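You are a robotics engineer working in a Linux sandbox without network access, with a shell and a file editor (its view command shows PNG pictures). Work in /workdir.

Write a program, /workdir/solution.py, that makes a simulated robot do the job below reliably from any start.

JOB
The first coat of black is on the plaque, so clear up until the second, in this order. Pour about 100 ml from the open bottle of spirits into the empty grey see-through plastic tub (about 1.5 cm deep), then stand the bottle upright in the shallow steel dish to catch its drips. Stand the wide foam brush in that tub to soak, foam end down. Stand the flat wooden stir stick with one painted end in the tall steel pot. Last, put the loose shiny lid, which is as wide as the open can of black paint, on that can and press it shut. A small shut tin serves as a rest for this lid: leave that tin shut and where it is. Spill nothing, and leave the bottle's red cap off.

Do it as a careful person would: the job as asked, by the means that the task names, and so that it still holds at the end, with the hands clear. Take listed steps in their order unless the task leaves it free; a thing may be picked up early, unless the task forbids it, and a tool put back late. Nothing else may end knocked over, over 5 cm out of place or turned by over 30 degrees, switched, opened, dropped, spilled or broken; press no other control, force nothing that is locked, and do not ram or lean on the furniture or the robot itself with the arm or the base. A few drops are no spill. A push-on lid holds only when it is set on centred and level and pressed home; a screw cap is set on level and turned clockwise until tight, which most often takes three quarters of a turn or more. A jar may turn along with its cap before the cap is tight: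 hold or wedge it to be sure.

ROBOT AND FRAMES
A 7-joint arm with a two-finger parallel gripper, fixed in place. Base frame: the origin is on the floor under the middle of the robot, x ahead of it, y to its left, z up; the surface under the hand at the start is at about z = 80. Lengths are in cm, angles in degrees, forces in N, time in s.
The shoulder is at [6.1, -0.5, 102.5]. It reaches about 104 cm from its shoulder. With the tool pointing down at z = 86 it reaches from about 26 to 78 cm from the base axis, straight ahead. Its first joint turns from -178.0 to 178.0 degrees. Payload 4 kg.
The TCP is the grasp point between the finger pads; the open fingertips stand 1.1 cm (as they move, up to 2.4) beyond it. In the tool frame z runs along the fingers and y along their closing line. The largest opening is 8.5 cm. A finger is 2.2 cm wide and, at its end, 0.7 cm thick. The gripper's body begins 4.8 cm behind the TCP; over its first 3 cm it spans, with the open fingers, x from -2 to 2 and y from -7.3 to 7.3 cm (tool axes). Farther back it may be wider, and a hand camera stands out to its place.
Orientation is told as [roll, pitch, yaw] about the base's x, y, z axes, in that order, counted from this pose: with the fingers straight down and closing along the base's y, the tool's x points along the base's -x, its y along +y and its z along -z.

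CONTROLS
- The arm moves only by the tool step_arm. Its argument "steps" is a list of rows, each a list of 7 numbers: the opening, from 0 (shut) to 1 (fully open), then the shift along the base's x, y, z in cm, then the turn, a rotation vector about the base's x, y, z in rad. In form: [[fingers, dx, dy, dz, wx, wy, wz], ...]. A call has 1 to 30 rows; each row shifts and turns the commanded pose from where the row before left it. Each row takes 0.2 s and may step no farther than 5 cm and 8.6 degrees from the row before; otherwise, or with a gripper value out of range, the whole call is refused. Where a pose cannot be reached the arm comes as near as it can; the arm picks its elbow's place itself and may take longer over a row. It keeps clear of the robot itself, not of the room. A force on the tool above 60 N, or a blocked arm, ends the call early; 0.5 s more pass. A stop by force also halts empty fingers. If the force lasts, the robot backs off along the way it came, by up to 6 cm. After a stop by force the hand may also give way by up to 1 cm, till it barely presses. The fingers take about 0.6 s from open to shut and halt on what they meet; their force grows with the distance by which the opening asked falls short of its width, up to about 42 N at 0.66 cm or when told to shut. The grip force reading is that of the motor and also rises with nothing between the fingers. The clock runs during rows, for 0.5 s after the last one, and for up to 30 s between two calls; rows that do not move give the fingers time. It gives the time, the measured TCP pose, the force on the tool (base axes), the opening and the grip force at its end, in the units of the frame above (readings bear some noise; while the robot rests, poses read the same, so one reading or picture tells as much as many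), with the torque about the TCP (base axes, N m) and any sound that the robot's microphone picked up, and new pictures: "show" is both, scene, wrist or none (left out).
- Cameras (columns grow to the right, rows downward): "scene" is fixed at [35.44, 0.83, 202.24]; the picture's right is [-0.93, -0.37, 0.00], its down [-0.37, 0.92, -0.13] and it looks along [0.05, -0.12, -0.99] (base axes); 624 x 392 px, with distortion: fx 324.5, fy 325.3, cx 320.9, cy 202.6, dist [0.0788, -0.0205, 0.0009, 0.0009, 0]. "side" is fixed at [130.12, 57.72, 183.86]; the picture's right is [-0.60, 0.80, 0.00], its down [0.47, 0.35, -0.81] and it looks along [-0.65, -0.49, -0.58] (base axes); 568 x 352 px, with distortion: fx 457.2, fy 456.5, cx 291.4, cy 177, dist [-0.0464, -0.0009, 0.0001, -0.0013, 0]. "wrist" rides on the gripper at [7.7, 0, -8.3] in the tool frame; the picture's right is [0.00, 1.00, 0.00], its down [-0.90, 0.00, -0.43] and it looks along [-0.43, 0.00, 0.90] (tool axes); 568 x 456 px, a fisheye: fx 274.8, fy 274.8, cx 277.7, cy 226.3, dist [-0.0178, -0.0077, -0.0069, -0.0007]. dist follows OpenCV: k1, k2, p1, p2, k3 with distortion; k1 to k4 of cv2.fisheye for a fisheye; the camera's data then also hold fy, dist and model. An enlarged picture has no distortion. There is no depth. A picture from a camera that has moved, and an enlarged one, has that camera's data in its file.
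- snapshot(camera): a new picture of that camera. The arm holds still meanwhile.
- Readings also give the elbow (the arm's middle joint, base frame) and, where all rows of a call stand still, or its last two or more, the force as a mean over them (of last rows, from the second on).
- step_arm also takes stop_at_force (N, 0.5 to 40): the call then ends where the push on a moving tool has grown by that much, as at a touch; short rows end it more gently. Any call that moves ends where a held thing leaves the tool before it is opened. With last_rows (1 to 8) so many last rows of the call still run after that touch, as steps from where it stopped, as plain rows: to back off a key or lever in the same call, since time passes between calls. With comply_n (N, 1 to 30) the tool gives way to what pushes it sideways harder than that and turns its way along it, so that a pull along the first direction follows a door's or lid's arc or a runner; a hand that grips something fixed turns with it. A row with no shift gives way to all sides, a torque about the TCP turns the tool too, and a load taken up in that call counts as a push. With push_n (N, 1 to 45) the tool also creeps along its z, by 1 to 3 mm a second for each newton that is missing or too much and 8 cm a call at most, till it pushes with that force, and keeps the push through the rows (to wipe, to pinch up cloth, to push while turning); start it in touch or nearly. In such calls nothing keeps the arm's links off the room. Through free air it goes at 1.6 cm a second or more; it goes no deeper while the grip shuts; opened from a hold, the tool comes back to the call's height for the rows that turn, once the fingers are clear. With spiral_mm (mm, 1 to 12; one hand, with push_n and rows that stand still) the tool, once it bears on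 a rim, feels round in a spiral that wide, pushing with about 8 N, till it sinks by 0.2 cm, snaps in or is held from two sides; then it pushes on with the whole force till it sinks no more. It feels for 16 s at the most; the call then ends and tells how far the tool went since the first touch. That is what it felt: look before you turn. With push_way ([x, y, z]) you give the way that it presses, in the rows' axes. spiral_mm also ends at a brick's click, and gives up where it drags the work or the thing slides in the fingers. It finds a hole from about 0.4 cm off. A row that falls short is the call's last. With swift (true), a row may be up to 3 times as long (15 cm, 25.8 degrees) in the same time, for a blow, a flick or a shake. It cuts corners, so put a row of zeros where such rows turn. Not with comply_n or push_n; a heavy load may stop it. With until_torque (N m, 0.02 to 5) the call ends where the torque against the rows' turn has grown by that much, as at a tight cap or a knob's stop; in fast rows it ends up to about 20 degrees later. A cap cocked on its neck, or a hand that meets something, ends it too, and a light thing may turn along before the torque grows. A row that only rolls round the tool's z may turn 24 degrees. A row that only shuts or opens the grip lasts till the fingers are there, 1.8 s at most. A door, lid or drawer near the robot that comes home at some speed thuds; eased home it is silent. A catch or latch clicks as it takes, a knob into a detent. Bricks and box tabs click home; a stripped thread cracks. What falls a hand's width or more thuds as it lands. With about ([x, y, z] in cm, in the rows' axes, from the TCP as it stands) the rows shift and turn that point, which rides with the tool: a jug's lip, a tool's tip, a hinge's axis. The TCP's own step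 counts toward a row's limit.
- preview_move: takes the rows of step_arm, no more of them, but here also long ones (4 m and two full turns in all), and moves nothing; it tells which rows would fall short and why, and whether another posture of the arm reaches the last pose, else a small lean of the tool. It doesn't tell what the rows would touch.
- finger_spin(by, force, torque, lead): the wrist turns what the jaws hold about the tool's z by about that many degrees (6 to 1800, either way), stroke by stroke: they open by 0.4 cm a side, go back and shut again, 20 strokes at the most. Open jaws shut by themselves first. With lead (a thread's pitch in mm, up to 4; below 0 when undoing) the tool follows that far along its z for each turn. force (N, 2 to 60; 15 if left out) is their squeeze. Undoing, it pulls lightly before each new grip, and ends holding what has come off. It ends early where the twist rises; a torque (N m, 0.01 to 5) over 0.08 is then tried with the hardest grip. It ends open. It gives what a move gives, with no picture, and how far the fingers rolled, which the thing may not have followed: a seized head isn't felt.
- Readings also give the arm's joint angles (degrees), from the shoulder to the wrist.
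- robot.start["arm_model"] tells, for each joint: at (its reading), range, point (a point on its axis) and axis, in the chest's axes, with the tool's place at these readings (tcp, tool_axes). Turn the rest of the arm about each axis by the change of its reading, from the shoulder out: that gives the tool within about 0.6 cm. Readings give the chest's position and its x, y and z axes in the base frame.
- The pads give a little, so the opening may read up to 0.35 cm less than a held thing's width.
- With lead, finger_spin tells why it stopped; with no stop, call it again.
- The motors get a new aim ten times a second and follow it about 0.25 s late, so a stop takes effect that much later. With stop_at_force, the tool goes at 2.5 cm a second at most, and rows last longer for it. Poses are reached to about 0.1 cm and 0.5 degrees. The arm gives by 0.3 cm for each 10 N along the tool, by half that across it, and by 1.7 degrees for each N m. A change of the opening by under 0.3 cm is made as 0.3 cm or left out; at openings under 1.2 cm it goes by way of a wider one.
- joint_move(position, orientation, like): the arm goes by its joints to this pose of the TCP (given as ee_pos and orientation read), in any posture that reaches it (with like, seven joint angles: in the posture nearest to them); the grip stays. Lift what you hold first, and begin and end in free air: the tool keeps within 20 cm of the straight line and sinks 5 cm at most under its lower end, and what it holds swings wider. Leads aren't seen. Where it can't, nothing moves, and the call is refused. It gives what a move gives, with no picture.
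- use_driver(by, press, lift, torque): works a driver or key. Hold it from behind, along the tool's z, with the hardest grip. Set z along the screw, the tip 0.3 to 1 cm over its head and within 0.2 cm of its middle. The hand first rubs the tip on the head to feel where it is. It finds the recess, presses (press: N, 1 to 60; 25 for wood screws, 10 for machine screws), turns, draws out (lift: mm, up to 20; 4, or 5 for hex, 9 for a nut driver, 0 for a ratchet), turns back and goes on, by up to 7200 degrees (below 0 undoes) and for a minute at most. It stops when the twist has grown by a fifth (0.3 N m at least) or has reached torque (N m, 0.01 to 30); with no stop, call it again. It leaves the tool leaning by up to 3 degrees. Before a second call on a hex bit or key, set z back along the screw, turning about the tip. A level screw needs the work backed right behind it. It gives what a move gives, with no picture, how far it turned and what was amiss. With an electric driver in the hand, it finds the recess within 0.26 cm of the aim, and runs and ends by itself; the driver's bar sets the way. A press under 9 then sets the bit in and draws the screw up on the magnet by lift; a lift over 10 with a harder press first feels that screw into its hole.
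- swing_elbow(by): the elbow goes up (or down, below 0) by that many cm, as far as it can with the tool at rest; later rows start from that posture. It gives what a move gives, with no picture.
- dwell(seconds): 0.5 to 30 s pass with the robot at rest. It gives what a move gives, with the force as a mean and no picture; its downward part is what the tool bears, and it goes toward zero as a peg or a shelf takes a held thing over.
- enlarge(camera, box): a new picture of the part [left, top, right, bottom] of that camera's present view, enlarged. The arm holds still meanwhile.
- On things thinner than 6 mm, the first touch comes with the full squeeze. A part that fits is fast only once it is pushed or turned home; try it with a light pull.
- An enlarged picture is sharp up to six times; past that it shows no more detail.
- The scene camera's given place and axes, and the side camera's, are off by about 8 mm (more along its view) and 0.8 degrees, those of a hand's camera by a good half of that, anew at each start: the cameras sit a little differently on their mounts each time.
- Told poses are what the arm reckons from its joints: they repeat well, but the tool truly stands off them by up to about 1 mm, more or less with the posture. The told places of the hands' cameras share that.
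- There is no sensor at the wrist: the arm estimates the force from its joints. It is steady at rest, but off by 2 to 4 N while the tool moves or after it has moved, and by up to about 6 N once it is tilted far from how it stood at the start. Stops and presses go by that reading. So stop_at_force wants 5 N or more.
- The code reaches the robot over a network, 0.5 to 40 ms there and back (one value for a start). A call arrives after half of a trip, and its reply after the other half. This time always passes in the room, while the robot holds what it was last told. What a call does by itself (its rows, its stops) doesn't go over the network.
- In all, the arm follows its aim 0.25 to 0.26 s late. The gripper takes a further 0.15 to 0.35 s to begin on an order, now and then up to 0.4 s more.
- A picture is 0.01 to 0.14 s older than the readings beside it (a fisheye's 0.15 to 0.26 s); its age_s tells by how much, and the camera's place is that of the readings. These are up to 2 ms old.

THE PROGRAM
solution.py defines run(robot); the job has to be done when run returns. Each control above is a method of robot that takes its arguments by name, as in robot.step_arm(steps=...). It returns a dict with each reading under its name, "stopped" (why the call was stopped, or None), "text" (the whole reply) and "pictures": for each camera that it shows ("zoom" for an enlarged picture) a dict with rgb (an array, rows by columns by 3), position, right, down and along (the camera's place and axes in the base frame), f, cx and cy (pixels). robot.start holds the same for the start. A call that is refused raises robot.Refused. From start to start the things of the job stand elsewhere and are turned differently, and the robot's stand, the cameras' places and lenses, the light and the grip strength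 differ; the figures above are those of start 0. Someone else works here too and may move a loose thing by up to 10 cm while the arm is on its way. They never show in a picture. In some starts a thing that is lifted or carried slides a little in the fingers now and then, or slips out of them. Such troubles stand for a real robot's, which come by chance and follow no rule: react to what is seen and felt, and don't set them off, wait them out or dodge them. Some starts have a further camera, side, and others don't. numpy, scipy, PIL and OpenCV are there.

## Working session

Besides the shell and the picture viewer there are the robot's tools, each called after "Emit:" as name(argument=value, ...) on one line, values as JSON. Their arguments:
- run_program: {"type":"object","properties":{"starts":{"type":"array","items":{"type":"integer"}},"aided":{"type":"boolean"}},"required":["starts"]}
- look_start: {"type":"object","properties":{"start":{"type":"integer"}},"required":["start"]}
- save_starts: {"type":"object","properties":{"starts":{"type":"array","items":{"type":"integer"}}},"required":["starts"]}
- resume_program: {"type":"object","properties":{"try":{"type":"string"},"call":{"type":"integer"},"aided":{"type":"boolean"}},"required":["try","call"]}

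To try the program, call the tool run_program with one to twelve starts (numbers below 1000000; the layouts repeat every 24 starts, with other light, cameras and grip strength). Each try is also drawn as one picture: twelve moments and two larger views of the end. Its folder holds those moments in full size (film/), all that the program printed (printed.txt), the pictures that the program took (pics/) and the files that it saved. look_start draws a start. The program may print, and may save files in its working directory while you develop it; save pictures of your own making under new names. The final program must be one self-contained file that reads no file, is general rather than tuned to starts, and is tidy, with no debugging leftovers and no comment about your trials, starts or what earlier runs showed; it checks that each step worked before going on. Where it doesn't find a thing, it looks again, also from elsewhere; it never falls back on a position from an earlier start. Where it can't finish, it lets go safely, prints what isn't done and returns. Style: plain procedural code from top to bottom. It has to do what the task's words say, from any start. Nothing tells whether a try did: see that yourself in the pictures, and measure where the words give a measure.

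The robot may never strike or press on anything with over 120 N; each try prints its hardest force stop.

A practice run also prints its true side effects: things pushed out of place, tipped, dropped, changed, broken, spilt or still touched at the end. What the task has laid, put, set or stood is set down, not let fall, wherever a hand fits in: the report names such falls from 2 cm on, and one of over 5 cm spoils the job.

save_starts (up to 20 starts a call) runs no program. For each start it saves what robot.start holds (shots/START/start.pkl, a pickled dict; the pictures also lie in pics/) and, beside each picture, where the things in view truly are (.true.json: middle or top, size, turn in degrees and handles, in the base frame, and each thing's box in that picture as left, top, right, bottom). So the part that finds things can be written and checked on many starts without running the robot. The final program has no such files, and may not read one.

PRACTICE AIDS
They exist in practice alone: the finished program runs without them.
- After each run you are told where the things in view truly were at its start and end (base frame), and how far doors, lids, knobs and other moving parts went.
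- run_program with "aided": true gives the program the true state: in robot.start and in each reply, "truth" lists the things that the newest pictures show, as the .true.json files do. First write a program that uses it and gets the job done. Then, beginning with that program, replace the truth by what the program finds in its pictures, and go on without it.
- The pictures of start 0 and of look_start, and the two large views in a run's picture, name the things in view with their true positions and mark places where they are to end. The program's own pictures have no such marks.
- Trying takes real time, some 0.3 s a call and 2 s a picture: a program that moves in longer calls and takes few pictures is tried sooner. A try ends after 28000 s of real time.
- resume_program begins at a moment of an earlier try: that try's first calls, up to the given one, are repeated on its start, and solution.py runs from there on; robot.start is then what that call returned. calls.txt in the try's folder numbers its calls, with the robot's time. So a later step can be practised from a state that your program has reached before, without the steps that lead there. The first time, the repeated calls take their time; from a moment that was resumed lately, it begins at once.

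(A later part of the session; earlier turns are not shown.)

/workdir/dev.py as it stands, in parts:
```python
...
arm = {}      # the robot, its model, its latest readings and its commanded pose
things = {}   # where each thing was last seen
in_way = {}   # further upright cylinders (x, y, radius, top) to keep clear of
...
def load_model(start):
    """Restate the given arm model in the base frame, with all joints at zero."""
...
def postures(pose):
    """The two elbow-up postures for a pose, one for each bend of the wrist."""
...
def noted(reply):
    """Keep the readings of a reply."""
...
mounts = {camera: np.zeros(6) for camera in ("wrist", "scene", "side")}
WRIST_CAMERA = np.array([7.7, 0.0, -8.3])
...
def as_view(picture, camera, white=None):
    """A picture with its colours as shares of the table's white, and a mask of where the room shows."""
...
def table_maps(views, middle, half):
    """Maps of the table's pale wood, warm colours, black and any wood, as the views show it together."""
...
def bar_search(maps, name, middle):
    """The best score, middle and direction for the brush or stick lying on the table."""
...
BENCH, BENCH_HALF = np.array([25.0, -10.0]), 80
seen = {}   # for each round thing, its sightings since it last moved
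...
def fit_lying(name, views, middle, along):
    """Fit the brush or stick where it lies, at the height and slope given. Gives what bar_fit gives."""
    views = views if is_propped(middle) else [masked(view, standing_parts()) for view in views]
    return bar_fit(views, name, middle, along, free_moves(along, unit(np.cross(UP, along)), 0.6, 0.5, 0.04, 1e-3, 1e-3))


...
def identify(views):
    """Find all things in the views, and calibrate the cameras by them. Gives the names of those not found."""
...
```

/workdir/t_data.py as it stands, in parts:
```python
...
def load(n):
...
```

View /tmp/v.png

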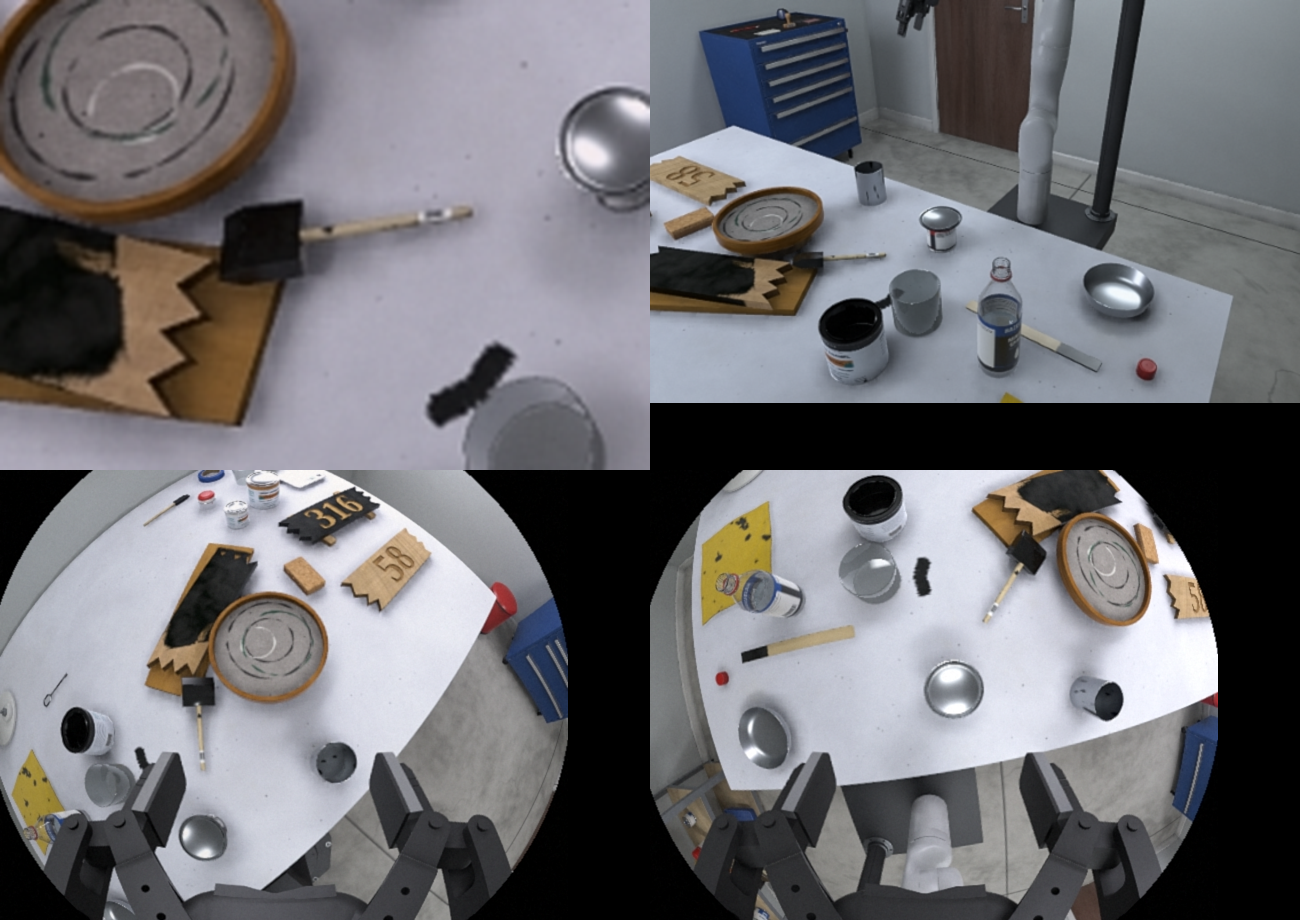

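```bash
cd /workdir && cat shots/20/pics/000_scene.true.json | head -c 1500; echo; ls *.py
```

```text
{"time_s": 0.0, "things": [{"name": "spirits bottle", "centre": [62.3, 20.6, 92.1], "size": [7.6, 7.6, 24.3], "yaw": 177.0, "tilt": 0, "foot_top_z": [80.0, 104.3], "box": [369, 293, 403, 324]}, {"name": "rinsing tub", "centre": [61.6, 1.1, 84.7], "size": [10.0, 10.0, 9.5], "yaw": 0.0, "tilt": 0, "foot_top_z": [80.0, 89.5], "box": [305, 280, 338, 314]}, {"name": "dish", "top": [33.9, 33.9, 80.4], "size": [8.4, 8.4], "yaw": 135.0}, {"name": "wide foam brush", "centre": [56.1, -24.8, 81.8], "size": [18.5, 6.0, 1.1], "yaw": -41.0, "tilt": 154, "foot_top_z": [78.7, 84.8], "box": [232, 248, 269, 280]}, {"name": "stir stick", "centre": [52.8, 22.3, 80.2], "size": [30.0, 2.7, 0.4], "yaw": 88.0, "tilt": 0, "foot_top_z": [80.0, 80.4], "box": [343, 265, 434, 289]}, {"name": "brush pot", "centre": [30.9, -40.2, 85.2], "size": [8.0, 8.0, 10.5], "yaw": 109.0, "tilt": 0, "foot_top_z": [80.0, 90.5], "box": [194, 170, 228, 201]}, {"name": "black enamel can", "centre": [75.7, -1.9, 85.4], "size": [11.1, 11.1, 10.9], "yaw": 87.0, "tilt": 0, "foot_top_z": [80.0, 90.9], "box": [286, 321, 324, 368]}, {"name": "black enamel can lid", "centre": [38.0, -10.0, 87.9], "size": [10.5, 10.5, 0.7], "yaw": -90.0, "tilt": 0, "foot_top_z": [87.5, 88.2], "box": [281, 201, 314, 233]}, {"name": "small enamel tin", "centre": [38.0, -10.0, 83.5], "size": [7.2, 7.2, 7.1], "yaw": -90.0, "tilt": 0, "foot_top_z": [80.0, 87.1]}, {"name": "steel parts dish", "centre": [33.9, 33.9, 82.0], "size": [15.0, 14.6, 4.1], "yaw"
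core.py
dev.py
dump.py
dump2.py
ed.py
fake.py
final.py
final_038.py
final_042.py
mm.py
mont.py
solution.py
t_1.py
t_10.py
t_11.py
t_12.py
t_13.py
t_14.py
t_15.py
t_16.py
t_2.py
t_20.py
t_21.py
t_22.py
t_23.py
t_24.py
t_3.py
t_30.py
t_31.py
t_4.py
t_40.py
t_41.py
t_42.py
t_5.py
t_50.py
t_51.py
t_52.py
t_6.py
t_60.py
t_61.py
t_62.py
t_63.py
t_64.py
t_65.py
t_66.py
t_67.py
t_68.py
t_7.py
t_70.py
t_71.py
t_72.py
t_73.py
t_74.py
t_75.py
t_76.py
t_8.py
t_80.py
t_81.py
t_82.py
t_83.py
t_84.py
t_85.py
t_86.py
t_9.py
t_data.py
t_level.py
t_m.py
t_plan.py
t_tr.py
why.py
```

Emit:
save_starts(starts=[212,188,164,236,260,44])

```text
shots/212: start.pkl, pics/000_scene.true.json, pics/000_wrist.true.json, pics/000_side.true.json
shots/188: start.pkl, pics/000_scene.true.json, pics/000_wrist.true.json, pics/000_side.true.json
shots/164: start.pkl, pics/000_scene.true.json, pics/000_wrist.true.json, pics/000_side.true.json
shots/236: start.pkl, pics/000_scene.true.json, pics/000_wrist.true.json, pics/000_side.true.json
shots/260: start.pkl, pics/000_scene.true.json, pics/000_wrist.true.json, pics/000_side.true.json
shots/44: start.pkl, pics/000_scene.true.json, pics/000_wrist.true.json, pics/000_side.true.json
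```

```bash
cd /workdir && cat src/c_1cam.py; cat runs/042_start212/pics/005_wrist.json; echo; cat runs/042_start212/pics/021_scene.json; echo; sed -n 1,60p t_14.py; cat t_data.py
```

```text
# ---------------------------------------------------------------- cameras

# How each camera truly sits on its mount: a shift (cm) and a turn (rad) in its own axes.
mounts = {camera: np.zeros(6) for camera in ("wrist", "scene", "side")}
WRIST_CAMERA = np.array([7.7, 0.0, -8.3])
CORNERS = np.array([(x, y, z) for x in (-1, 1) for y in (-1, 1) for z in (-1, 1)], float)
BALL = 1.1 * np.vstack([CORNERS / np.sqrt(3), np.eye(3), -np.eye(3)])


def project(view, points, mount=None):
    """The pixels at which a view shows these points; those out of its field lie far outside it."""
    mount = mounts[view["camera"]] if mount is None else mount
    local = ((points - view["position"]) @ view["axes"].T - mount[:3]) @ cv2.Rodrigues(mount[3:])[0]
    x, y, z = np.moveaxis(local, -1, 0)
    k, aside = view.get("dist"), np.hypot(x, y) + 1e-9
    angle = np.arctan2(aside, z)
    if view.get("model") == "fisheye":
        scale = angle * np.polyval([*k[::-1], 1.0], angle ** 2) / aside
        x, y = x * scale, y * scale
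    else:
        x, y = x / np.maximum(z, 1e-3), y / np.maximum(z, 1e-3)
        if k is not None:
            r2 = np.minimum(x * x + y * y, 2.0)
            scale = np.polyval([k[4], k[1], k[0], 1.0], r2)
            x, y = (x * scale + 2 * k[2] * x * y + k[3] * (r2 + 2 * x * x),
                    y * scale + 2 * k[3] * x * y + k[2] * (r2 + 2 * y * y))
    pixels = np.stack([view["cx"] + view["f"] * x, view["cy"] + view.get("fy", view["f"]) * y], -1)
    return np.where((angle < 1.45)[..., None], pixels.clip(-5e3, 5e3), -1e4)


def finger_reach(gap):
    """How far the fingertips stand beyond the TCP at this gap."""
    return 2.4 - 5.7 + np.sqrt(5.7 ** 2 - (min(gap, 8.5) / 2 - 0.63) ** 2)


def robot_parts(camera):
    """Sets of points whose hulls cover the parts of the robot that this camera may have in view."""
    tcp, tool = arm["pose"]
    if camera == "wrist":
        half, tip = arm["reply"]["finger_gap"] / 2, finger_reach(arm["reply"]["finger_gap"])
        boxes = [[(0, 0, -9.0, 2.4, 4.2, 2.7)]]
        for side in (-1, 1):
            knuckle = (0, side * (half + 1.8), tip - 5.7, 1.9, 1.5, 0.9)
            boxes += [[(0, side * (half + 0.55), tip - 2.2, 1.3, 0.75, 2.4)],
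                      [(0, side * (half + 1.0), tip - 3.6, 1.3, 1.2, 0.9), knuckle],
                      [knuckle, (0, side * 3.8, -8.5, 2.0, 3.0, 0.9)]]
        return [tcp + np.vstack([CORNERS * box[3:] + box[:3] for box in part]) @ tool.T for part in boxes]
    points = chain(arm["joints"][None])[2][0]
    links = [(points[1], points[3], 6.0), (points[3], points[5], 5.5), (points[5], tcp - 8 * tool[:, 2], 5.0),
             (tcp + tool @ [0, -4, -3], tcp + tool @ [0, 4, -3], 2.8),
             (tcp + tool @ [7, 0, -10], tcp + tool @ [4, 0, -16], 3.5)]
    links += [(point((x, y), 10), np.array([x, y, min(top, 170.0)]), radius) for x, y, radius, top in STAND]
    return [np.vstack([end + BALL * radius for end in ends]) for *ends, radius in links]


def masked(view, parts):
    """The view without what these sets of points cover."""
    clear = view["clear"].copy()
    for part in parts:
        pixels = project(view, part)
        pixels = pixels[pixels[:, 0] > -1e4].astype(np.int32)
        if len(pixels) > 2:
            cv2.fillConvexPoly(clear, cv2.convexHull(pixels), 0.0)
    return dict(view, clear=clear)


def as_view(picture, camera, white=None):
    """A picture with its colours as shares of the table's white, and a mask of where the room shows."""
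    rgb = np.asarray(picture["rgb"], np.float32)
    view = dict(picture, camera=camera, position=np.array(picture["position"], float),
                axes=np.array([picture[key] for key in ("right", "down", "along")], float),
                clear=np.ones(rgb.shape[:2], np.float32))
    if camera == "wrist":
        view["position"] = arm["pose"][0] + arm["pose"][1] @ WRIST_CAMERA
    if view.get("model") == "fisheye":
        rows, columns = np.indices(rgb.shape[:2])
        view["clear"][np.hypot(columns - view["cx"], rows - view["cy"]) > view["f"]] = 0
    view = masked(view, robot_parts(camera))
    if white is None:
        shown = rgb[view["clear"] > 0]
        palest = shown.min(1)
        white = np.median(shown[palest >= np.percentile(palest, 80)], 0)
    return dict(view, white=white, colour=rgb / white)


def sampled(view, points):
    """The colours that a view shows at a grid of points, and whether it shows each of them."""
    pixels = project(view, points).astype(np.float32)
    return (cv2.remap(view["colour"], pixels, None, cv2.INTER_CUBIC, borderMode=cv2.BORDER_REPLICATE).clip(0),
            cv2.remap(view["clear"], pixels, None, cv2.INTER_LINEAR) > 0.99)


def plane(middle, half, step, height):
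    """A square grid of points at a height over the table; x grows with the column, y with the row."""
    offsets = step * np.arange(-round(half / step), round(half / step) + 1)
    return point(middle, height) + np.stack([*np.meshgrid(offsets, offsets), 0 * np.outer(offsets, offsets)], -1)


def ring(place, radius, height, count=72):
    angles = np.linspace(0, 2 * np.pi, count, endpoint=False)
    return point(place, height) + radius * np.stack([np.cos(angles), np.sin(angles), 0 * angles], -1)
{"position": [29.69, 33.92, 135.82], "right": [0.8179, -0.5753, 0.001], "down": [-0.5706, -0.8109, 0.1298], "along": [-0.0738, -0.1067, -0.9916], "f": 274.8, "cx": 277.7, "cy": 226.3, "fy": 274.8, "dist": [-0.0178, -0.0077, -0.0069, -0.0007], "model": "fisheye", "age_s": 0.158}
{"position": [66.02, 26.83, 194.73], "right": [-0.5829, 0.8125, 0.0], "down": [0.7294, 0.5233, -0.4407], "along": [-0.3581, -0.2569, -0.8977], "f": 362.0, "cx": 320.9, "cy": 202.6, "fy": 362.9, "dist": [0.0788, -0.0205, 0.0009, 0.0009, 0], "model": "radial", "age_s": 0.069}
from t_data import *
from multiprocessing import Pool
CAL={r[0]:r[1] for r in pickle.load(open('cal2.pkl','rb'))}
def job(n):
    cv2.setNumThreads(1)
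    M,P,T=load(n); A=views_of(M)
    V=[v for v in A if (v['camera']=='wrist' and v['tag'][:2] in('su','st') and v['tag']!='stick_above') or (v['camera']=='scene' and v['tag']=='survey4')]
    for k in mounts: mounts[k]=CAL[n][k].copy()
    F={k:P[k] for k in CIRCLES if k!='turntable'}
    F=calibrate([s for v in V for k in F for s in [sighting(v,k,F[k],.7)] if s and s['score']>.1],F); things.update(F)
    out=f'{n} '; t0=time.time()
    for k in BARS:
        sc,m,a=bar_search(V,k,np.array([25,-10]),80); t=level(T[k]['yaw']); u=np.cross(UP,t)
        d=lambda m,a:f"({(m-point(P[k],0))@t:5.2f} {(m-point(P[k],0))@u:5.2f} {wrapped(heading_of(a)-T[k]['yaw']):4.1f} z{m[2]-80:.1f})"
        out+=f"{k} {sc:.2f} "
        sc,m,a=bar_fit([masked(v,standing_parts()) for v in V],k,m,a,lying_moves(k,a,.6)); out+=f"{sc:.2f}{d(m,a)} "
        W=[v for v in A if v['tag']==k+'_above']
        if W: sc,m,a=bar_fit(W,k,m,a,lying_moves(k,a,.6)[:3]); out+=f"{sc:.2f}{d(m,a)} "
        # false alarm level
        things['x']=0; V2=[masked(v,[point(P[k],.5)+np.array([[s*t+w*u for s in(-16,16) for w in(-2,2)]])[0]]) for v in V]; out+=f"fa {bar_search(V2,k,np.array([25,-10]),80)[0]:.2f}| "
    return out+f' {time.time()-t0:.0f}s'
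if __name__=='__main__':
    for o in Pool(2).imap(job,list(DATA)): print(o,flush=True)
from dev import *
import glob
np.set_printoptions(suppress=True,precision=2,linewidth=170)
DATA={int(f.split('start')[1].split('/')[0]):f for f in sorted(glob.glob('runs/01[78]_start*/meta.pkl'))}
def load(n):
    M=pickle.load(open(DATA[n],'rb')); s=pickle.load(open(DATA[n].replace('meta','start'),'rb'))
    things.clear(); in_way.clear(); load_model(s); noted(s); arm['aim']=arm['pose']
    tr={}
    for m in M: tr.update(m[3])
    T={}
    for k,t in tr.items():
        if k in NAMES: T[NAMES[k]]=t
    return M,{k:np.array(t.get('centre') or t['top'])[:2] for k,t in T.items()},T
GAPS={'bottle':8.5,'lid':2.6,'brush':4.2,'stick':4.2}
def views_of(M):
    V=[]
    for tag,cam,pic,tr,q,pose,t in M:
        arm['joints']=q; arm['pose']=pose; arm['reply']={'finger_gap':GAPS.get(tag.split('_')[0],8.5)}
        v=as_view(pic,cam); v['tag']=tag; v['truth']=tr; V.append(v)
    return V
def tile(ims,cols,f='/tmp/m.png'):
    H=max(i.shape[0] for i in ims); W=max(i.shape[1] for i in ims)
    ims=[np.pad(i,((0,H-i.shape[0]),(0,W-i.shape[1]),(0,0))) for i in ims]
    while len(ims)%cols: ims.append(ims[0]*0)
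    cv2.imwrite(f,np.vstack([np.hstack(ims[i:i+cols]) for i in range(0,len(ims),cols)]))
def u8(c,txt=None):
    im=np.ascontiguousarray((c[...,::-1]*215).clip(0,255).astype(np.uint8))
    if txt: cv2.putText(im,txt,(2,11),0,.38,(0,0,255),1)
    return im
```

```bash
cd /workdir && cat src/d_stand.py
```

```text
# ---------------------------------------------------------------- ways to handle the brush and the stick

# "holds" (along it, from its middle) and "dips" are the ways to grip it. The fingers are opened to "around"
# and asked to shut to "squeeze". It is stood with its tip "aside" of the vessel's middle, leaning by "lean",
# and then settles at a slant of about "slant".
LONG = {"brush": {"around": 4.0, "squeeze": 0.0, "holds": (-4, -6.5, -2.5), "dips": (55, 70, 90),
                  "into": "tub", "aside": 0.0, "lean": 9.0, "slant": 37.0},
        "stick": {"around": 4.2, "squeeze": 2.2, "holds": (-4, -2, -6, -8, 0, -10, -12, 1.5), "dips": (90, 75),
                  "into": "pot", "aside": 0.8, "lean": 12.0, "slant": 33.0}}
LIFT = 14.0   # how high the brush and the stick are carried
# Ways to carry them: the point about which the butt is raised (0: the fingers, 1: the tip), the shares of the time
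# at which it has arrived and at which the raising begins, and how far the way bulges to the left and upwards.
CARRIES = [(1, 0.6, 0.55, 0, 0), (1, 0.6, 0.55, -14, 0), (1, 0.6, 0.55, 14, 0), (1, 0.7, 0.2, 0, 0),
           (0, 1.0, 0.55, 0, 0), (0, 1.0, 0.55, -14, 0), (0, 1.0, 0.55, 14, 0), (0, 1.0, 0.2, 0, 0),
           (0, 1.0, 0.4, 0, 12)]
COMPASS = np.array([level(heading)[:2] for heading in range(0, 360, 10)])


def finger_balls(gap):
    return SHUT_FINGERS[[0, 0, 1, 2]] + np.outer([1, -1, 0.7, -0.7], [0, gap / 2, 0, 0])


def lowest_corner(axes, gap):
    """From the TCP to the lowest edge of the fingertips."""
    return finger_reach(gap) * axes[:, 2] - 1.1 * axes[:, 0] * np.sign(np.round(axes[2, 0], 2))


def long_grips(name, anywhere, *_):
    """Options to take the brush or stick so that it can be stood or, with anywhere, by any part of its bare wood."""
    shape, middle, along = LONG[name], things[name]["middle"], things[name]["along"]
    holds, dips, fingers, options = shape["holds"], shape["dips"], finger_balls(shape["around"]), []
    if anywhere:
        holds = sorted(np.arange(BARS[name]["from"] + 1, BARS[name]["to"] - 1, 1.5), key=abs)
        dips = (90, 70, 110, 55, 125, 40, 140)
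    for rank, where in enumerate(holds):
        for steepness, dip in enumerate(dips):
            for roll in (0, 180):
                axes, spot = aimed(heading_of(along), dip, roll), middle + along * where
                depth = max(spot[2] - TABLE - 1.3, 0.0)
                hold = point(spot, depth + 0.1) - lowest_corner(axes, 2 * BARS[name]["half"]), axes
                ready, lifted = shifted(hold, 10 * UP), shifted(hold, max(LIFT - depth, 10) * UP)
                under = ["boards", "table"] + ["stick"] * anywhere
                under += ["turntable" for tray in in_way.get("turntable", []) if apart(spot, tray) < 9]
                options.append({"hold": hold, "ready": ready, "lifted": lifted,
                                "cost": 0.3 * rank + 0.8 * steepness + roll / 150,
                                "held": {"middle": axes.T @ (middle - hold[0]), "along": axes.T @ along},
                                "legs": [leg([lifted, ready], fingers, [name]),
                                         leg(line(ready, hold) + line(hold, lifted), fingers, [name, *under])]})
    return options


def tip_of(name, middle, along):
    return middle + BARS[name]["tip"] * along


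def long_load(name, held):
    bar = BARS[name]
    return np.array([(*(held["middle"] + held["along"] * s), bar["broad"] + 0.5 if s > bar["to"] else 1.6)
                     for s in np.linspace(bar["from"] + 1, bar["tip"] - 1.5, 9)])


def leaning(name, heading, slant):
    """The middle and the direction of the brush or stick where it leans on its vessel's rim."""
    radius, height, _ = CIRCLES[LONG[name]["into"]][0]
    rim = point(things[LONG[name]["into"]], height) + level(heading) * (radius - 0.5)
    along = turn(level(heading + 90), slant) @ -UP
    return rim + along * ((height - FLOOR) / -along[2] - BARS[name]["tip"]), along


def bar_cylinders(name, middle, along):
    """Cylinders that cover the brush or stick."""
    spots = middle + np.outer(np.linspace(BARS[name]["from"] + 1, BARS[name]["to"], 4), along)
    return [(x, y, 2.8, z + (1.5 if z > TABLE + 3 else 0.5)) for x, y, z in spots]


def fall_risk(name, poses, held):
    """How badly the held thing would fall on this way: onto other things, off the bench, or beside its vessel."""
    tcps, tools = (np.array(part) for part in zip(*poses))
    middles, alongs, vessel = tcps + tools @ held["middle"], tools @ held["along"], things[LONG[name]["into"]]
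    names, cylinders = obstacles()
    others = cylinders[[other not in ("table", "stand", name) for other in names]]
    gaps = np.linalg.norm(middles[:, None, :2] - others[:, :2], axis=2) - others[:, 2]
    beyond = (middles[:, :2] @ COMPASS.T - (others[:, :2] @ COMPASS.T).max(0)).max(1)
    beside = between(np.linalg.norm(tip_of(name, middles, alongs)[:, :2] - vessel, axis=1), 1, 4)
    mishaps = 0.15 + np.exp(-gaps.min(1).clip(0) / 4) + between(beyond, -10, 10) + 2 * np.abs(alongs[:, 2])
    return float((mishaps * (0.3 + 0.7 * beside)) @ (middles[:, 2] - TABLE) / 20)


def long_carries(start, end, tip):
    """Ways to carry a long thing to the end with its tip kept low, turning it first and raising its butt last."""
    yaw = wrapped(heading_of(end[1][:, 1]) - heading_of(start[1][:, 1]))
    lying = turn(UP, yaw) @ start[1]
    spin = turn_between(lying, end[1])
    first, last = [(tcp + tool @ tip)[2] for tcp, tool in (start, end)]
    for pivot, arrival, delay, bulge, rise in CARRIES:
        shift = end[0] + pivot * (end[1] - lying) @ tip - start[0]
        count = int(max((np.linalg.norm(shift[:2]) + abs(bulge) + 2 * rise) / arrival / 6, abs(yaw) / arrival / 15,
                        np.linalg.norm(spin) / (1 - delay) / 0.25)) + 1
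        share = np.arange(1, count + 1)[:, None] / count
        gone = between(share, 0, arrival)
        raised = Rotation.from_rotvec(between(share, delay, 1) * spin).as_matrix() @ lying
        tools = Rotation.from_rotvec((between(share, 0, 0.8 * arrival) - 1) * np.radians(yaw) * UP).as_matrix() @ raised
        tcps = (start[0] + gone * shift - pivot * (raised - lying) @ tip
                + np.sin(np.pi * gone) * bulge * level(heading_of(shift) + 90))
        tip_heights = np.interp(share[:, 0], [0, 0.2, 0.8, 1], [first, max(first, last) + rise, last + rise, last])
        tcps[:, 2] = tip_heights - tools[:, 2] @ tip
        yield list(zip(tcps, tools))


def long_lays(name, start, held):
    """Options to lay the held thing down nearby, where there is room round it."""
    balls, options = np.vstack([SHUT_FINGERS, long_load(name, held)]), []
    drop = (start[0] + balls[:, :3] @ start[1].T)[:, 2].min() - TABLE - 0.5
    for shift in [distance * level(heading) for distance in (10, 17, 25, 35) for heading in range(0, 360, 30)]:
        over, laid = shifted(start, shift), shifted(start, shift - drop * UP)
        options.append({"laid": laid, "cost": 3 * fall_risk(name, [over], held), "legs": [
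            leg(line(start, over), balls, [name, LONG[name]["into"]]),
            leg([laid], balls + [0, 0, 0, 1], [name, "table"])]})
    return options


def long_stands(name, start, held):
    """Options to stand the held thing in its vessel, leaning away from the hand or towards it."""
    shape, vessel = LONG[name], things[LONG[name]["into"]]
    own = [held["along"], unit(np.cross(held["along"], np.cross([0, 1, 0], held["along"])))]
    tip, balls = tip_of(name, **held), np.vstack([SHUT_FINGERS, long_load(name, held)])
    later = [things["lid"], things["can"], (things["lid"] + things["can"]) / 2]   # where the hand has yet to go
    later += [place - 15 * level(bearing(place))[:2] for place in later[:2]]
    if name == "brush":
        later += [things["stick"]["middle"] + things["stick"]["along"] * s for s in (-9, -4)]
    options = []
    for heading in range(0, 360, 15):
        across = level(heading + 90)
        down = turn(across, shape["lean"]) @ -UP
        butt = bar_cylinders(name, *leaning(name, heading, shape["slant"]))[0]
        crowding = sum(np.exp(-apart(butt, place) / 8) for place in later)
        for side in (-1, 1):
            axes = Rotation.align_vectors([down, side * across], own)[0].as_matrix()
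            stood = point(vessel, FLOOR) + level(heading) * shape["aside"] - axes @ tip, axes
            above = shifted(stood, (BULK[shape["into"]][1] + 3.0) * UP)
            towards_hand = axes[:, 2] @ level(heading) < 0
            letting_go = leg(line(above, stood) + line(stood, backed(stood, 7)),
                             finger_balls(shape["around"] + 1), [name])
            options += [{"stood": stood, "above": above, "heading": heading,
                         "cost": 4 * crowding + 0.8 * towards_hand + 0.3 * fall_risk(name, way, held),
                         "legs": [leg(way, balls, [name, shape["into"]]), letting_go]}
                        for way in long_carries(start, above, tip)]
    return options
```

```bash
cd /workdir && cat > t_run.py <<'E'
from dev import *
import glob, json, pickle
from PIL import Image
np.set_printoptions(suppress=True,precision=2,linewidth=170)
S0=pickle.load(open('shots/212/start.pkl','rb'))
CAM_IN_TOOL=np.array([[0,1,0],[-0.9,0,-0.43],[-0.43,0,0.9]],float)
def run_views(folder, count=7, side=True, first=0):
    """survey views of a run folder (approximate joints)"""
    things.clear(); in_way.clear(); seen.clear()
    for k in mounts: mounts[k]=np.zeros(6)
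    load_model(S0); noted(S0); arm['aim']=arm['pose']; arm['held']=None
    V=[]
    files=[f for f in sorted(glob.glob(folder+'/pics/*.json')) if not f.split('/')[-1].startswith('000')]
    for f in files[first:]:
        cam=f.split('_')[-1][:-5]
        if len(V)>=6 and cam=='wrist' and V[-1]['camera']!='wrist' and len(V)>=count-1: break
        pic=json.load(open(f)); pic['rgb']=np.array(Image.open(f[:-4]+'png').convert('RGB'))
        if cam=='side' and not side: continue
        if cam=='wrist':
            A=np.array([pic['right'],pic['down'],pic['along']])
            a=np.arctan2(.4305,.9026); C=np.array([[0,1,0],[-np.cos(a),0,-np.sin(a)],[-np.sin(a),0,np.cos(a)]])
            tool=A.T@C; tool=Rotation.from_matrix(tool).as_matrix()
            tcp=np.array(pic['position'])-tool@WRIST_CAMERA
            arm['pose']=tcp,tool; arm['joints']=postures(arm['pose'])[0]
        arm['reply']={'finger_gap':8.5}
        V.append(as_view(pic,cam))
    return V
E
cat > t_90.py <<'E'
from t_run import *
for folder in ['runs/042_start212']+glob.glob('runs/0*_start188')+glob.glob('runs/0*_start164')+glob.glob('runs/0*_start140'):
  for side in (True,False):
    V=run_views(folder,side=side)
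    miss=identify(V)
    found,m,a=bar_search(table_maps(V,BENCH,BENCH_HALF),'brush',BENCH)
    print(folder,len(V),miss,round(found,2),m,a, end=' ')
    if m is not None: print(fit_lying('brush',V,m,a))
E
python3 t_90.py
```

```text
runs/042_start212 7 ['brush'] 0.44 [ 56.75 -25.1   80.8 ] [ 0.74 -0.67  0.03] (0.2983984210571265, array([ 56.5 , -24.87,  80.79]), array([ 0.76, -0.64,  0.03]))
runs/042_start212 6 [] 0.48 [ 56.52 -24.73  80.8 ] [ 0.78 -0.63  0.03] (0.38661802014129903, array([ 56.49, -24.86,  80.8 ]), array([ 0.76, -0.65,  0.03]))
runs/040_start188 6 [] 0.43 [ 56.82 -25.33  80.8 ] [ 0.78 -0.63  0.03] (0.34123641718708503, array([ 56.5 , -24.91,  80.78]), array([ 0.77, -0.64,  0.03]))
runs/040_start188 6 [] 0.43 [ 56.82 -25.33  80.8 ] [ 0.78 -0.63  0.03] (0.34123641718708503, array([ 56.5 , -24.91,  80.78]), array([ 0.77, -0.64,  0.03]))
runs/037_start164 6 [] 0.46 [ 55.92 -24.73  80.8 ] [ 0.78 -0.63  0.03] (0.4407504804013631, array([ 56.39, -24.93,  80.81]), array([ 0.76, -0.65,  0.03]))
runs/037_start164 6 [] 0.46 [ 55.92 -24.73  80.8 ] [ 0.78 -0.63  0.03] (0.4407504804013631, array([ 56.39, -24.93,  80.81]), array([ 0.76, -0.65,  0.03]))
runs/032_start140 7 [] 0.5 [ 56.22 -24.73  80.8 ] [ 0.78 -0.63  0.03] (0.3603154417768268, array([ 56.2 , -24.48,  80.79]), array([ 0.77, -0.64,  0.03]))
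runs/032_start140 6 [] 0.5 [ 56.22 -24.73  80.8 ] [ 0.78 -0.63  0.03] (0.4383456269562037, array([ 56.22, -24.46,  80.8 ]), array([ 0.77, -0.64,  0.03]))
```

```bash
cd /workdir && cat src/c_3find.py; sed -n 1,200p src/c_2round.py; ls -d runs/*_start* | wc -l; ls -d runs/0{27,30,32,33,34,35,36,37,38,39,40,41,42}_start* 2>/dev/null | wc -l
```

```text
# The colours that each shows: kind, inner and outer radius, height, and the share of it to expect there.
LOOKS = {"turntable": [("wood", 12.0, 13.0, 7.2, 0.7)],
         "dish": [("grey", 5.5, 7.0, 4.0, 0.4)],
         "bottle": [("blue", 3.3, 4.1, 13.2, 0.25), ("red", 1.2, 2.0, 21.7, 0.2),
                    ("pale", 4.5, 8.0, 0.0, 0.3)],
         "can": [("black", 0.0, 5.2, 10.8, 0.5)],
         "pot": [("dark", 0.0, 3.4, 10.5, 0.7)],
         "tub": [("grey", 0.0, 4.5, 9.45, 0.8), ("even", 0.0, 4.0, 9.45, 0.8)],
         "lid": [("bright", 0.0, 4.0, 8.1, 0.15), ("uneven", 2.5, 4.4, 8.1, 0.5)],
         "cap": [("red", 0.0, 1.3, 2.1, 0.8), ("pale", 2.5, 4.0, 0.0, 0.4)]}
GREYS = {"black": (-9, 0.22), "dark": (0.04, 0.45), "grey": (0.33, 0.78), "pale": (0.6, 9), "bright": (0.8, 9)}
# The least likeness at which each counts as found, and the least score of an outline that clearly fits.
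LIKELY = {"turntable": 0.45, "dish": 0.45, "bottle": 0.12, "can": 0.5, "pot": 0.5, "tub": 0.42, "lid": 0.42, "cap": 0.4}
CLEAR = {"dish": 0.18, "bottle": 0.12, "can": 0.2, "pot": 0.18, "tub": 0.14, "lid": 0.18}
COARSE = 0.3


def between(values, low, high):
    """From 0 at low to 1 at high."""
    return np.clip((values - low) / (high - low), 0.0, 1.0)


def tint(colour, kind):
    """How much each pixel is of this kind, from 0 to 1."""
    red, green, blue = cv2.split(colour)
    grey = (red + green + blue) / 3
    if kind == "red":
        return between((red - np.maximum(green, blue)) / (red + 0.1), 0.1, 0.35)
    if kind == "blue":
        return between((blue - red) / (blue + 0.1), 0.12, 0.3)
    if kind == "ink":
        return between(colour.max(2), 0.5, 0.25)
    if kind == "warm":
        return between((red - blue) / (red + 0.1), 0.1, 0.22) * between(green / (red + 0.01), 0.5, 0.6)
    if kind == "wood":
        return tint(colour, "warm") * between((green - blue) / (red + 0.01), 0.56, 0.48)
    if kind == "pale wood":
        return between(red - blue, 0.03, 0.2) * between((red - blue) / (red + 0.1), 0.55, 0.45)
    if kind == "lone wood":   # without the pale fringes of yellow and brown things
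        deep = between((red - blue) / (red + 0.1), 0.5, 0.6)
        deep = cv2.morphologyEx(deep, cv2.MORPH_OPEN, np.ones((4, 4), np.uint8))
        return tint(colour, "pale wood") * (1 - cv2.dilate(deep, np.ones((7, 7), np.uint8)))
    if kind in ("even", "uneven"):
        range_ = cv2.morphologyEx(cv2.blur(grey, (2, 2)), cv2.MORPH_GRADIENT, np.ones((3, 3), np.uint8))
        return between(range_, *((0.09, 0.05) if kind == "even" else (0.05, 0.09)))
    low, high = GREYS[kind]
    plain = between((np.abs(red - green) + np.abs(green - blue)) / (grey + 0.15), 0.35, 0.25)
    return plain * between(grey, low - 0.04, low + 0.04) * between(grey, high + 0.04, high - 0.04)


def likeness(view, name, middle, half):
    """Maps of how well the thing would fit at each place about the middle, and of how well that shows."""
    radius, height, _ = CIRCLES[name][0]
    grid = plane(middle, half, COARSE, height)
    colour, shown = sampled(view, grid)
    size = int(radius / COARSE) + 2
    circle = ring((0, 0), radius / COARSE, 0, 400)[:, :2]
    template = stencil(circle, np.roll(circle, 1, 0), size)
    field = edge_field(colour, shown, 1.0, 1.0)
    edges = sum(cv2.filter2D(field[..., k], -1, template[..., k]) for k in (0, 1))
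    share = cv2.filter2D(shown.astype(np.float32), -1, np.linalg.norm(template, axis=2))
    score = edges / np.maximum(share, 0.6)
    distances = COARSE * np.hypot(*(np.indices(template.shape[:2]) - size))
    for kind, inner, outer, at, expected in LOOKS[name]:
        if abs(at - height) > 0.1:
            colour, shown = sampled(view, plane(middle, half, COARSE, at))
        band = ((distances >= inner) & (distances <= outer)).astype(np.float32)
        found, room = cv2.split(cv2.filter2D(np.dstack([tint(colour, kind) * shown, shown]), -1, band / band.sum()))
        score *= 0.25 + 0.75 * np.minimum(found / np.maximum(room, 0.3) / expected, 1.0)
    rays = eye_of(view) - grid
    return score, between(share, 0.45, 0.9) * between(rays[..., 2] / np.linalg.norm(rays, axis=2), 0.3, 0.7)


def search(views, name, middle, half, slack):
    """The places about the middle where the views best agree on the thing, with their scores."""
    total, weights = 0.0, 0.3
    for view in views:
        score, weight = likeness(view, name, middle, half)
        size = 2 * round(slack * (1 if view["camera"] == "wrist" else 2) / COARSE) + 1
        spread = cv2.dilate(score, cv2.getStructuringElement(cv2.MORPH_ELLIPSE, (size, size)))
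        total, weights = total + weight * cv2.GaussianBlur(spread, (0, 0), size / 5), weights + weight
    scores = total / weights
    peaks = (scores == ndimage.maximum_filter(scores, 15)) & (scores > 0.05)
    places = plane(middle, half, COARSE, 0)[peaks][:, :2]
    return sorted(zip(scores[peaks], places), key=lambda pair: -pair[0])


def misfit(sight, place, mount=None):
    return (project(sight["view"], point(place, sight["height"]), mount) - sight["pixel"]) / sight["doubt"]


def softened(errors):
    """Rows of errors, with the large ones counting for less."""
    return (errors / (1 + (errors ** 2).sum(1, keepdims=True) / 4) ** 0.35).ravel()


def place_from(sights, near):
    """The place that best fits these sightings of one thing."""
    return optimize.least_squares(lambda place: softened(np.array([misfit(sight, place) for sight in sights])), near).x


def pinned(views, name, place, reach):
    """Fit a thing's outline to the views, from within reach of a place. Gives the place and the sightings."""
    sights = []
    for reach in (reach, 0.6):
        sights = [sighting(view, name, place, reach) for view in views]
        sights = [sight for sight in sights if sight and sight["score"] > 0.6 * CLEAR[name]]
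        if not sights:
            break
        place = place_from(sights, place)
    return place, sights


def evidence(sights):
    """How surely these sightings show the thing: above 1 is sure."""
    total = sum(sight["score"] / CLEAR[sight["name"]] * sight["share"] for sight in sights)
    return total / (sum(sight["share"] for sight in sights) + 0.15)


def is_free(name, place):
    """Whether the thing could stand there, clear of the other round things."""
    mates = {name, {"lid": "tin", "bottle": "dish", "dish": "bottle"}.get(name)}
    return all(apart(place, things[other]) > 0.7 * (CIRCLES[name][0][0] + radius)
               for other, (radius, _) in BULK.items() if other in things and other not in mates)


def spotted(views, name):
    """The place and the sightings of a round thing, where it stood or a little way off; None if not seen."""
    last = things[name]
    moved = [place for score, place in search(views, name, last, 20, 0.3)
             if score > 0.6 * LIKELY[name] and apart(place, last) < 14 and is_free(name, place)]
    fits = [pinned(views, name, last, 0.6)] + [pinned(views, name, place, 3.0) for place in moved[:2]]
    best = max(fits, key=lambda fit: evidence(fit[1]) * (1.0 if apart(fit[0], last) < 0.7 else 0.85))
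    return best if evidence(best[1]) > 1 else None


def calibrate(sights, places):
    """Fit the cameras' mounts and the things' places to the sightings. Gives the places."""
    spread = np.array([0.35, 0.35, 0.8, 0.007, 0.007, 0.005]) * np.array([[1.0], [1.7], [1.7]])

    def unpacked(values):
        return dict(zip(mounts, values[:18].reshape(3, 6) * spread)), dict(zip(places, values[18:].reshape(-1, 2)))

    def misfits(values):
        fits, spots = unpacked(values)
        errors = [misfit(sight, spots[sight["name"]], fits[sight["view"]["camera"]]) for sight in sights]
        return np.concatenate([softened(np.array(errors)), values[:18]])

    first = np.concatenate([(np.array(list(mounts.values())) / spread).ravel(), *places.values()])
    fits, spots = unpacked(optimize.least_squares(misfits, first, max_nfev=25, ftol=1e-4).x)
    mounts.update(fits)
    return spots


# ---------------------------------------------------------------- seeing round things

# The circles (radius, height, side) that each shows: all round (0), on the near side (1) or the far one (-1).
CIRCLES = {"turntable": [(13.15, 7.2, 0), (12.15, 7.5, 0)],
           "dish": [(7.4, 4.03, 0)],
           "bottle": [(3.78, 13.75, 0), (3.72, 1.75, 1), (1.7, 21.65, 0), (1.33, 24.1, 0)],
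           "can": [(5.42, 10.8, -1), (5.35, 8.9, 1), (4.22, 10.8, 0)],
           "pot": [(3.87, 10.5, 0), (3.9, 0.0, 1)],
           "tub": [(4.97, 9.45, 0), (4.95, 0.2, 1)],
           "lid": [(5.1, 8.13, 0), (4.5, 8.15, 0)],
           "cap": [(1.72, 2.1, 0)]}
WALLS = {"bottle": (3.78, 2.0, 13.7), "can": (5.35, 0.5, 10.8), "pot": (3.88, 0.0, 10.5), "tub": (4.95, 0.5, 9.4)}


def edge_field(colour, shown, blur, power):
    """For each pixel the edge's strength, as a vector at twice the angle of its normal."""
    soft = cv2.GaussianBlur(np.sqrt(colour + 0.02), (0, 0), blur)
    slopes = (cv2.Sobel(soft, cv2.CV_32F, 1, 0) + 1j * cv2.Sobel(soft, cv2.CV_32F, 0, 1)) * (blur / 3.2)
    field = (slopes ** 2).mean(2) / ((np.abs(slopes) ** 2).mean(2) + 0.03 ** 2) ** power
    field *= cv2.erode(shown.astype(np.uint8), np.ones((5, 5), np.uint8))
    return np.dstack([field.real, field.imag]).astype(np.float32)


def stencil(starts, ends, half):
    """A template for edge_field, made from short strokes given in pixels about its middle."""
    strokes = (ends - starts) @ [1, 1j]
    values = -strokes ** 2 / (np.abs(strokes) + 1e-9)
    columns, rows = (np.rint((starts + ends) / 2).astype(int) + half).clip(0, 2 * half).T
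    template = np.zeros((2 * half + 1, 2 * half + 1, 2), np.float32)
    np.add.at(template, (rows, columns), np.column_stack([values.real, values.imag]))
    return template / float(np.abs(values).sum())


def outline(circles, wall, place, eye):
    """Short strokes (their starts and ends) along the edges that a round thing shows to an eye."""
    lines = []
    for radius, height, side in circles:
        points = ring(place, radius, height, int(radius * 80))
        facing = ((points - point(place, height)) * (eye - points)).sum(1)
        lines.append(np.stack([points, np.roll(points, 1, 0)])[:, side * facing >= 0])
    if wall and apart(eye, place) > wall[0] + 1:
        spread = np.degrees(np.arccos(wall[0] / apart(eye, place)))
        for side in (-1, 1):
            foot = point(place, 0) + wall[0] * level(heading_of(eye[:2] - place) + side * spread)
            points = foot + np.outer(np.arange(wall[1], wall[2], 0.08), UP)
            lines.append(np.stack([points[:-1], points[1:]]))
    return np.concatenate(lines, 1)


def eye_of(view):
    return view["position"] + mounts[view["camera"]][:3] @ view["axes"]


def peak_of(scores):
    """The column and row of the highest score, between pixels; None if it lies on the border."""
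    row, column = np.unravel_index(scores.argmax(), scores.shape)
    if not (0 < row < scores.shape[0] - 1 and 0 < column < scores.shape[1] - 1):
        return None
    triples = np.array([scores[row, column - 1:column + 2], scores[row - 1:row + 2, column]])
    return np.array([column, row]) + 0.5 * (triples @ [-1, 0, 1]) / (triples @ [-1, 2, -1] + 1e-12)


def sighting(view, name, place, reach, circles=None):
    """Slide a thing's outline over a view, within reach of its place. Gives the best fit, or None."""
    eye, step = eye_of(view), 0.07
    height = (circles or CIRCLES[name])[0][1]
    middle = point(place, height)
    ahead, distance = unit(middle - eye), np.linalg.norm(middle - eye)
    across = unit(np.cross(ahead, view["axes"][1]))
    sides = np.array([across, np.cross(ahead, across)])
    strokes = outline(circles or CIRCLES[name], None if circles else WALLS.get(name), place, eye) - eye
    if (strokes @ ahead).min() < 0.3 * distance or ahead @ view["axes"][2] < 0.3 or ahead[2] > -0.33:
        return None
    strokes = strokes @ sides.T * (distance / step / (strokes @ ahead))[..., None]
    half, slide = int(np.abs(strokes).max()) + 1, int(reach / step) + 1
    offsets = step * np.arange(-half - slide, half + slide + 1)
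    colour, shown = sampled(view, middle + np.stack(np.meshgrid(offsets, offsets), -1) @ sides)
    template = stencil(*strokes, half)
    share = float((np.linalg.norm(template, axis=2) * shown[slide:-slide, slide:-slide]).sum())
    if share < 0.5:
        return None
    grain = distance / view["f"]
    field = edge_field(colour, shown, max(1.2, 0.4 * grain / step), 0.75)
    scores = cv2.matchTemplate(field, template, cv2.TM_CCORR)
    peak = peak_of(scores)
    if peak is None:
        return None
    return {"view": {key: value for key, value in view.items() if key not in ("rgb", "colour", "clear")},
            "name": name, "height": height, "score": float(scores.max()) / share, "share": share, "grain": grain,
            "pixel": project(view, middle + (peak - slide) * step @ sides),
            "doubt": np.hypot(0.3, 0.05 / grain) / share}
222
115
```

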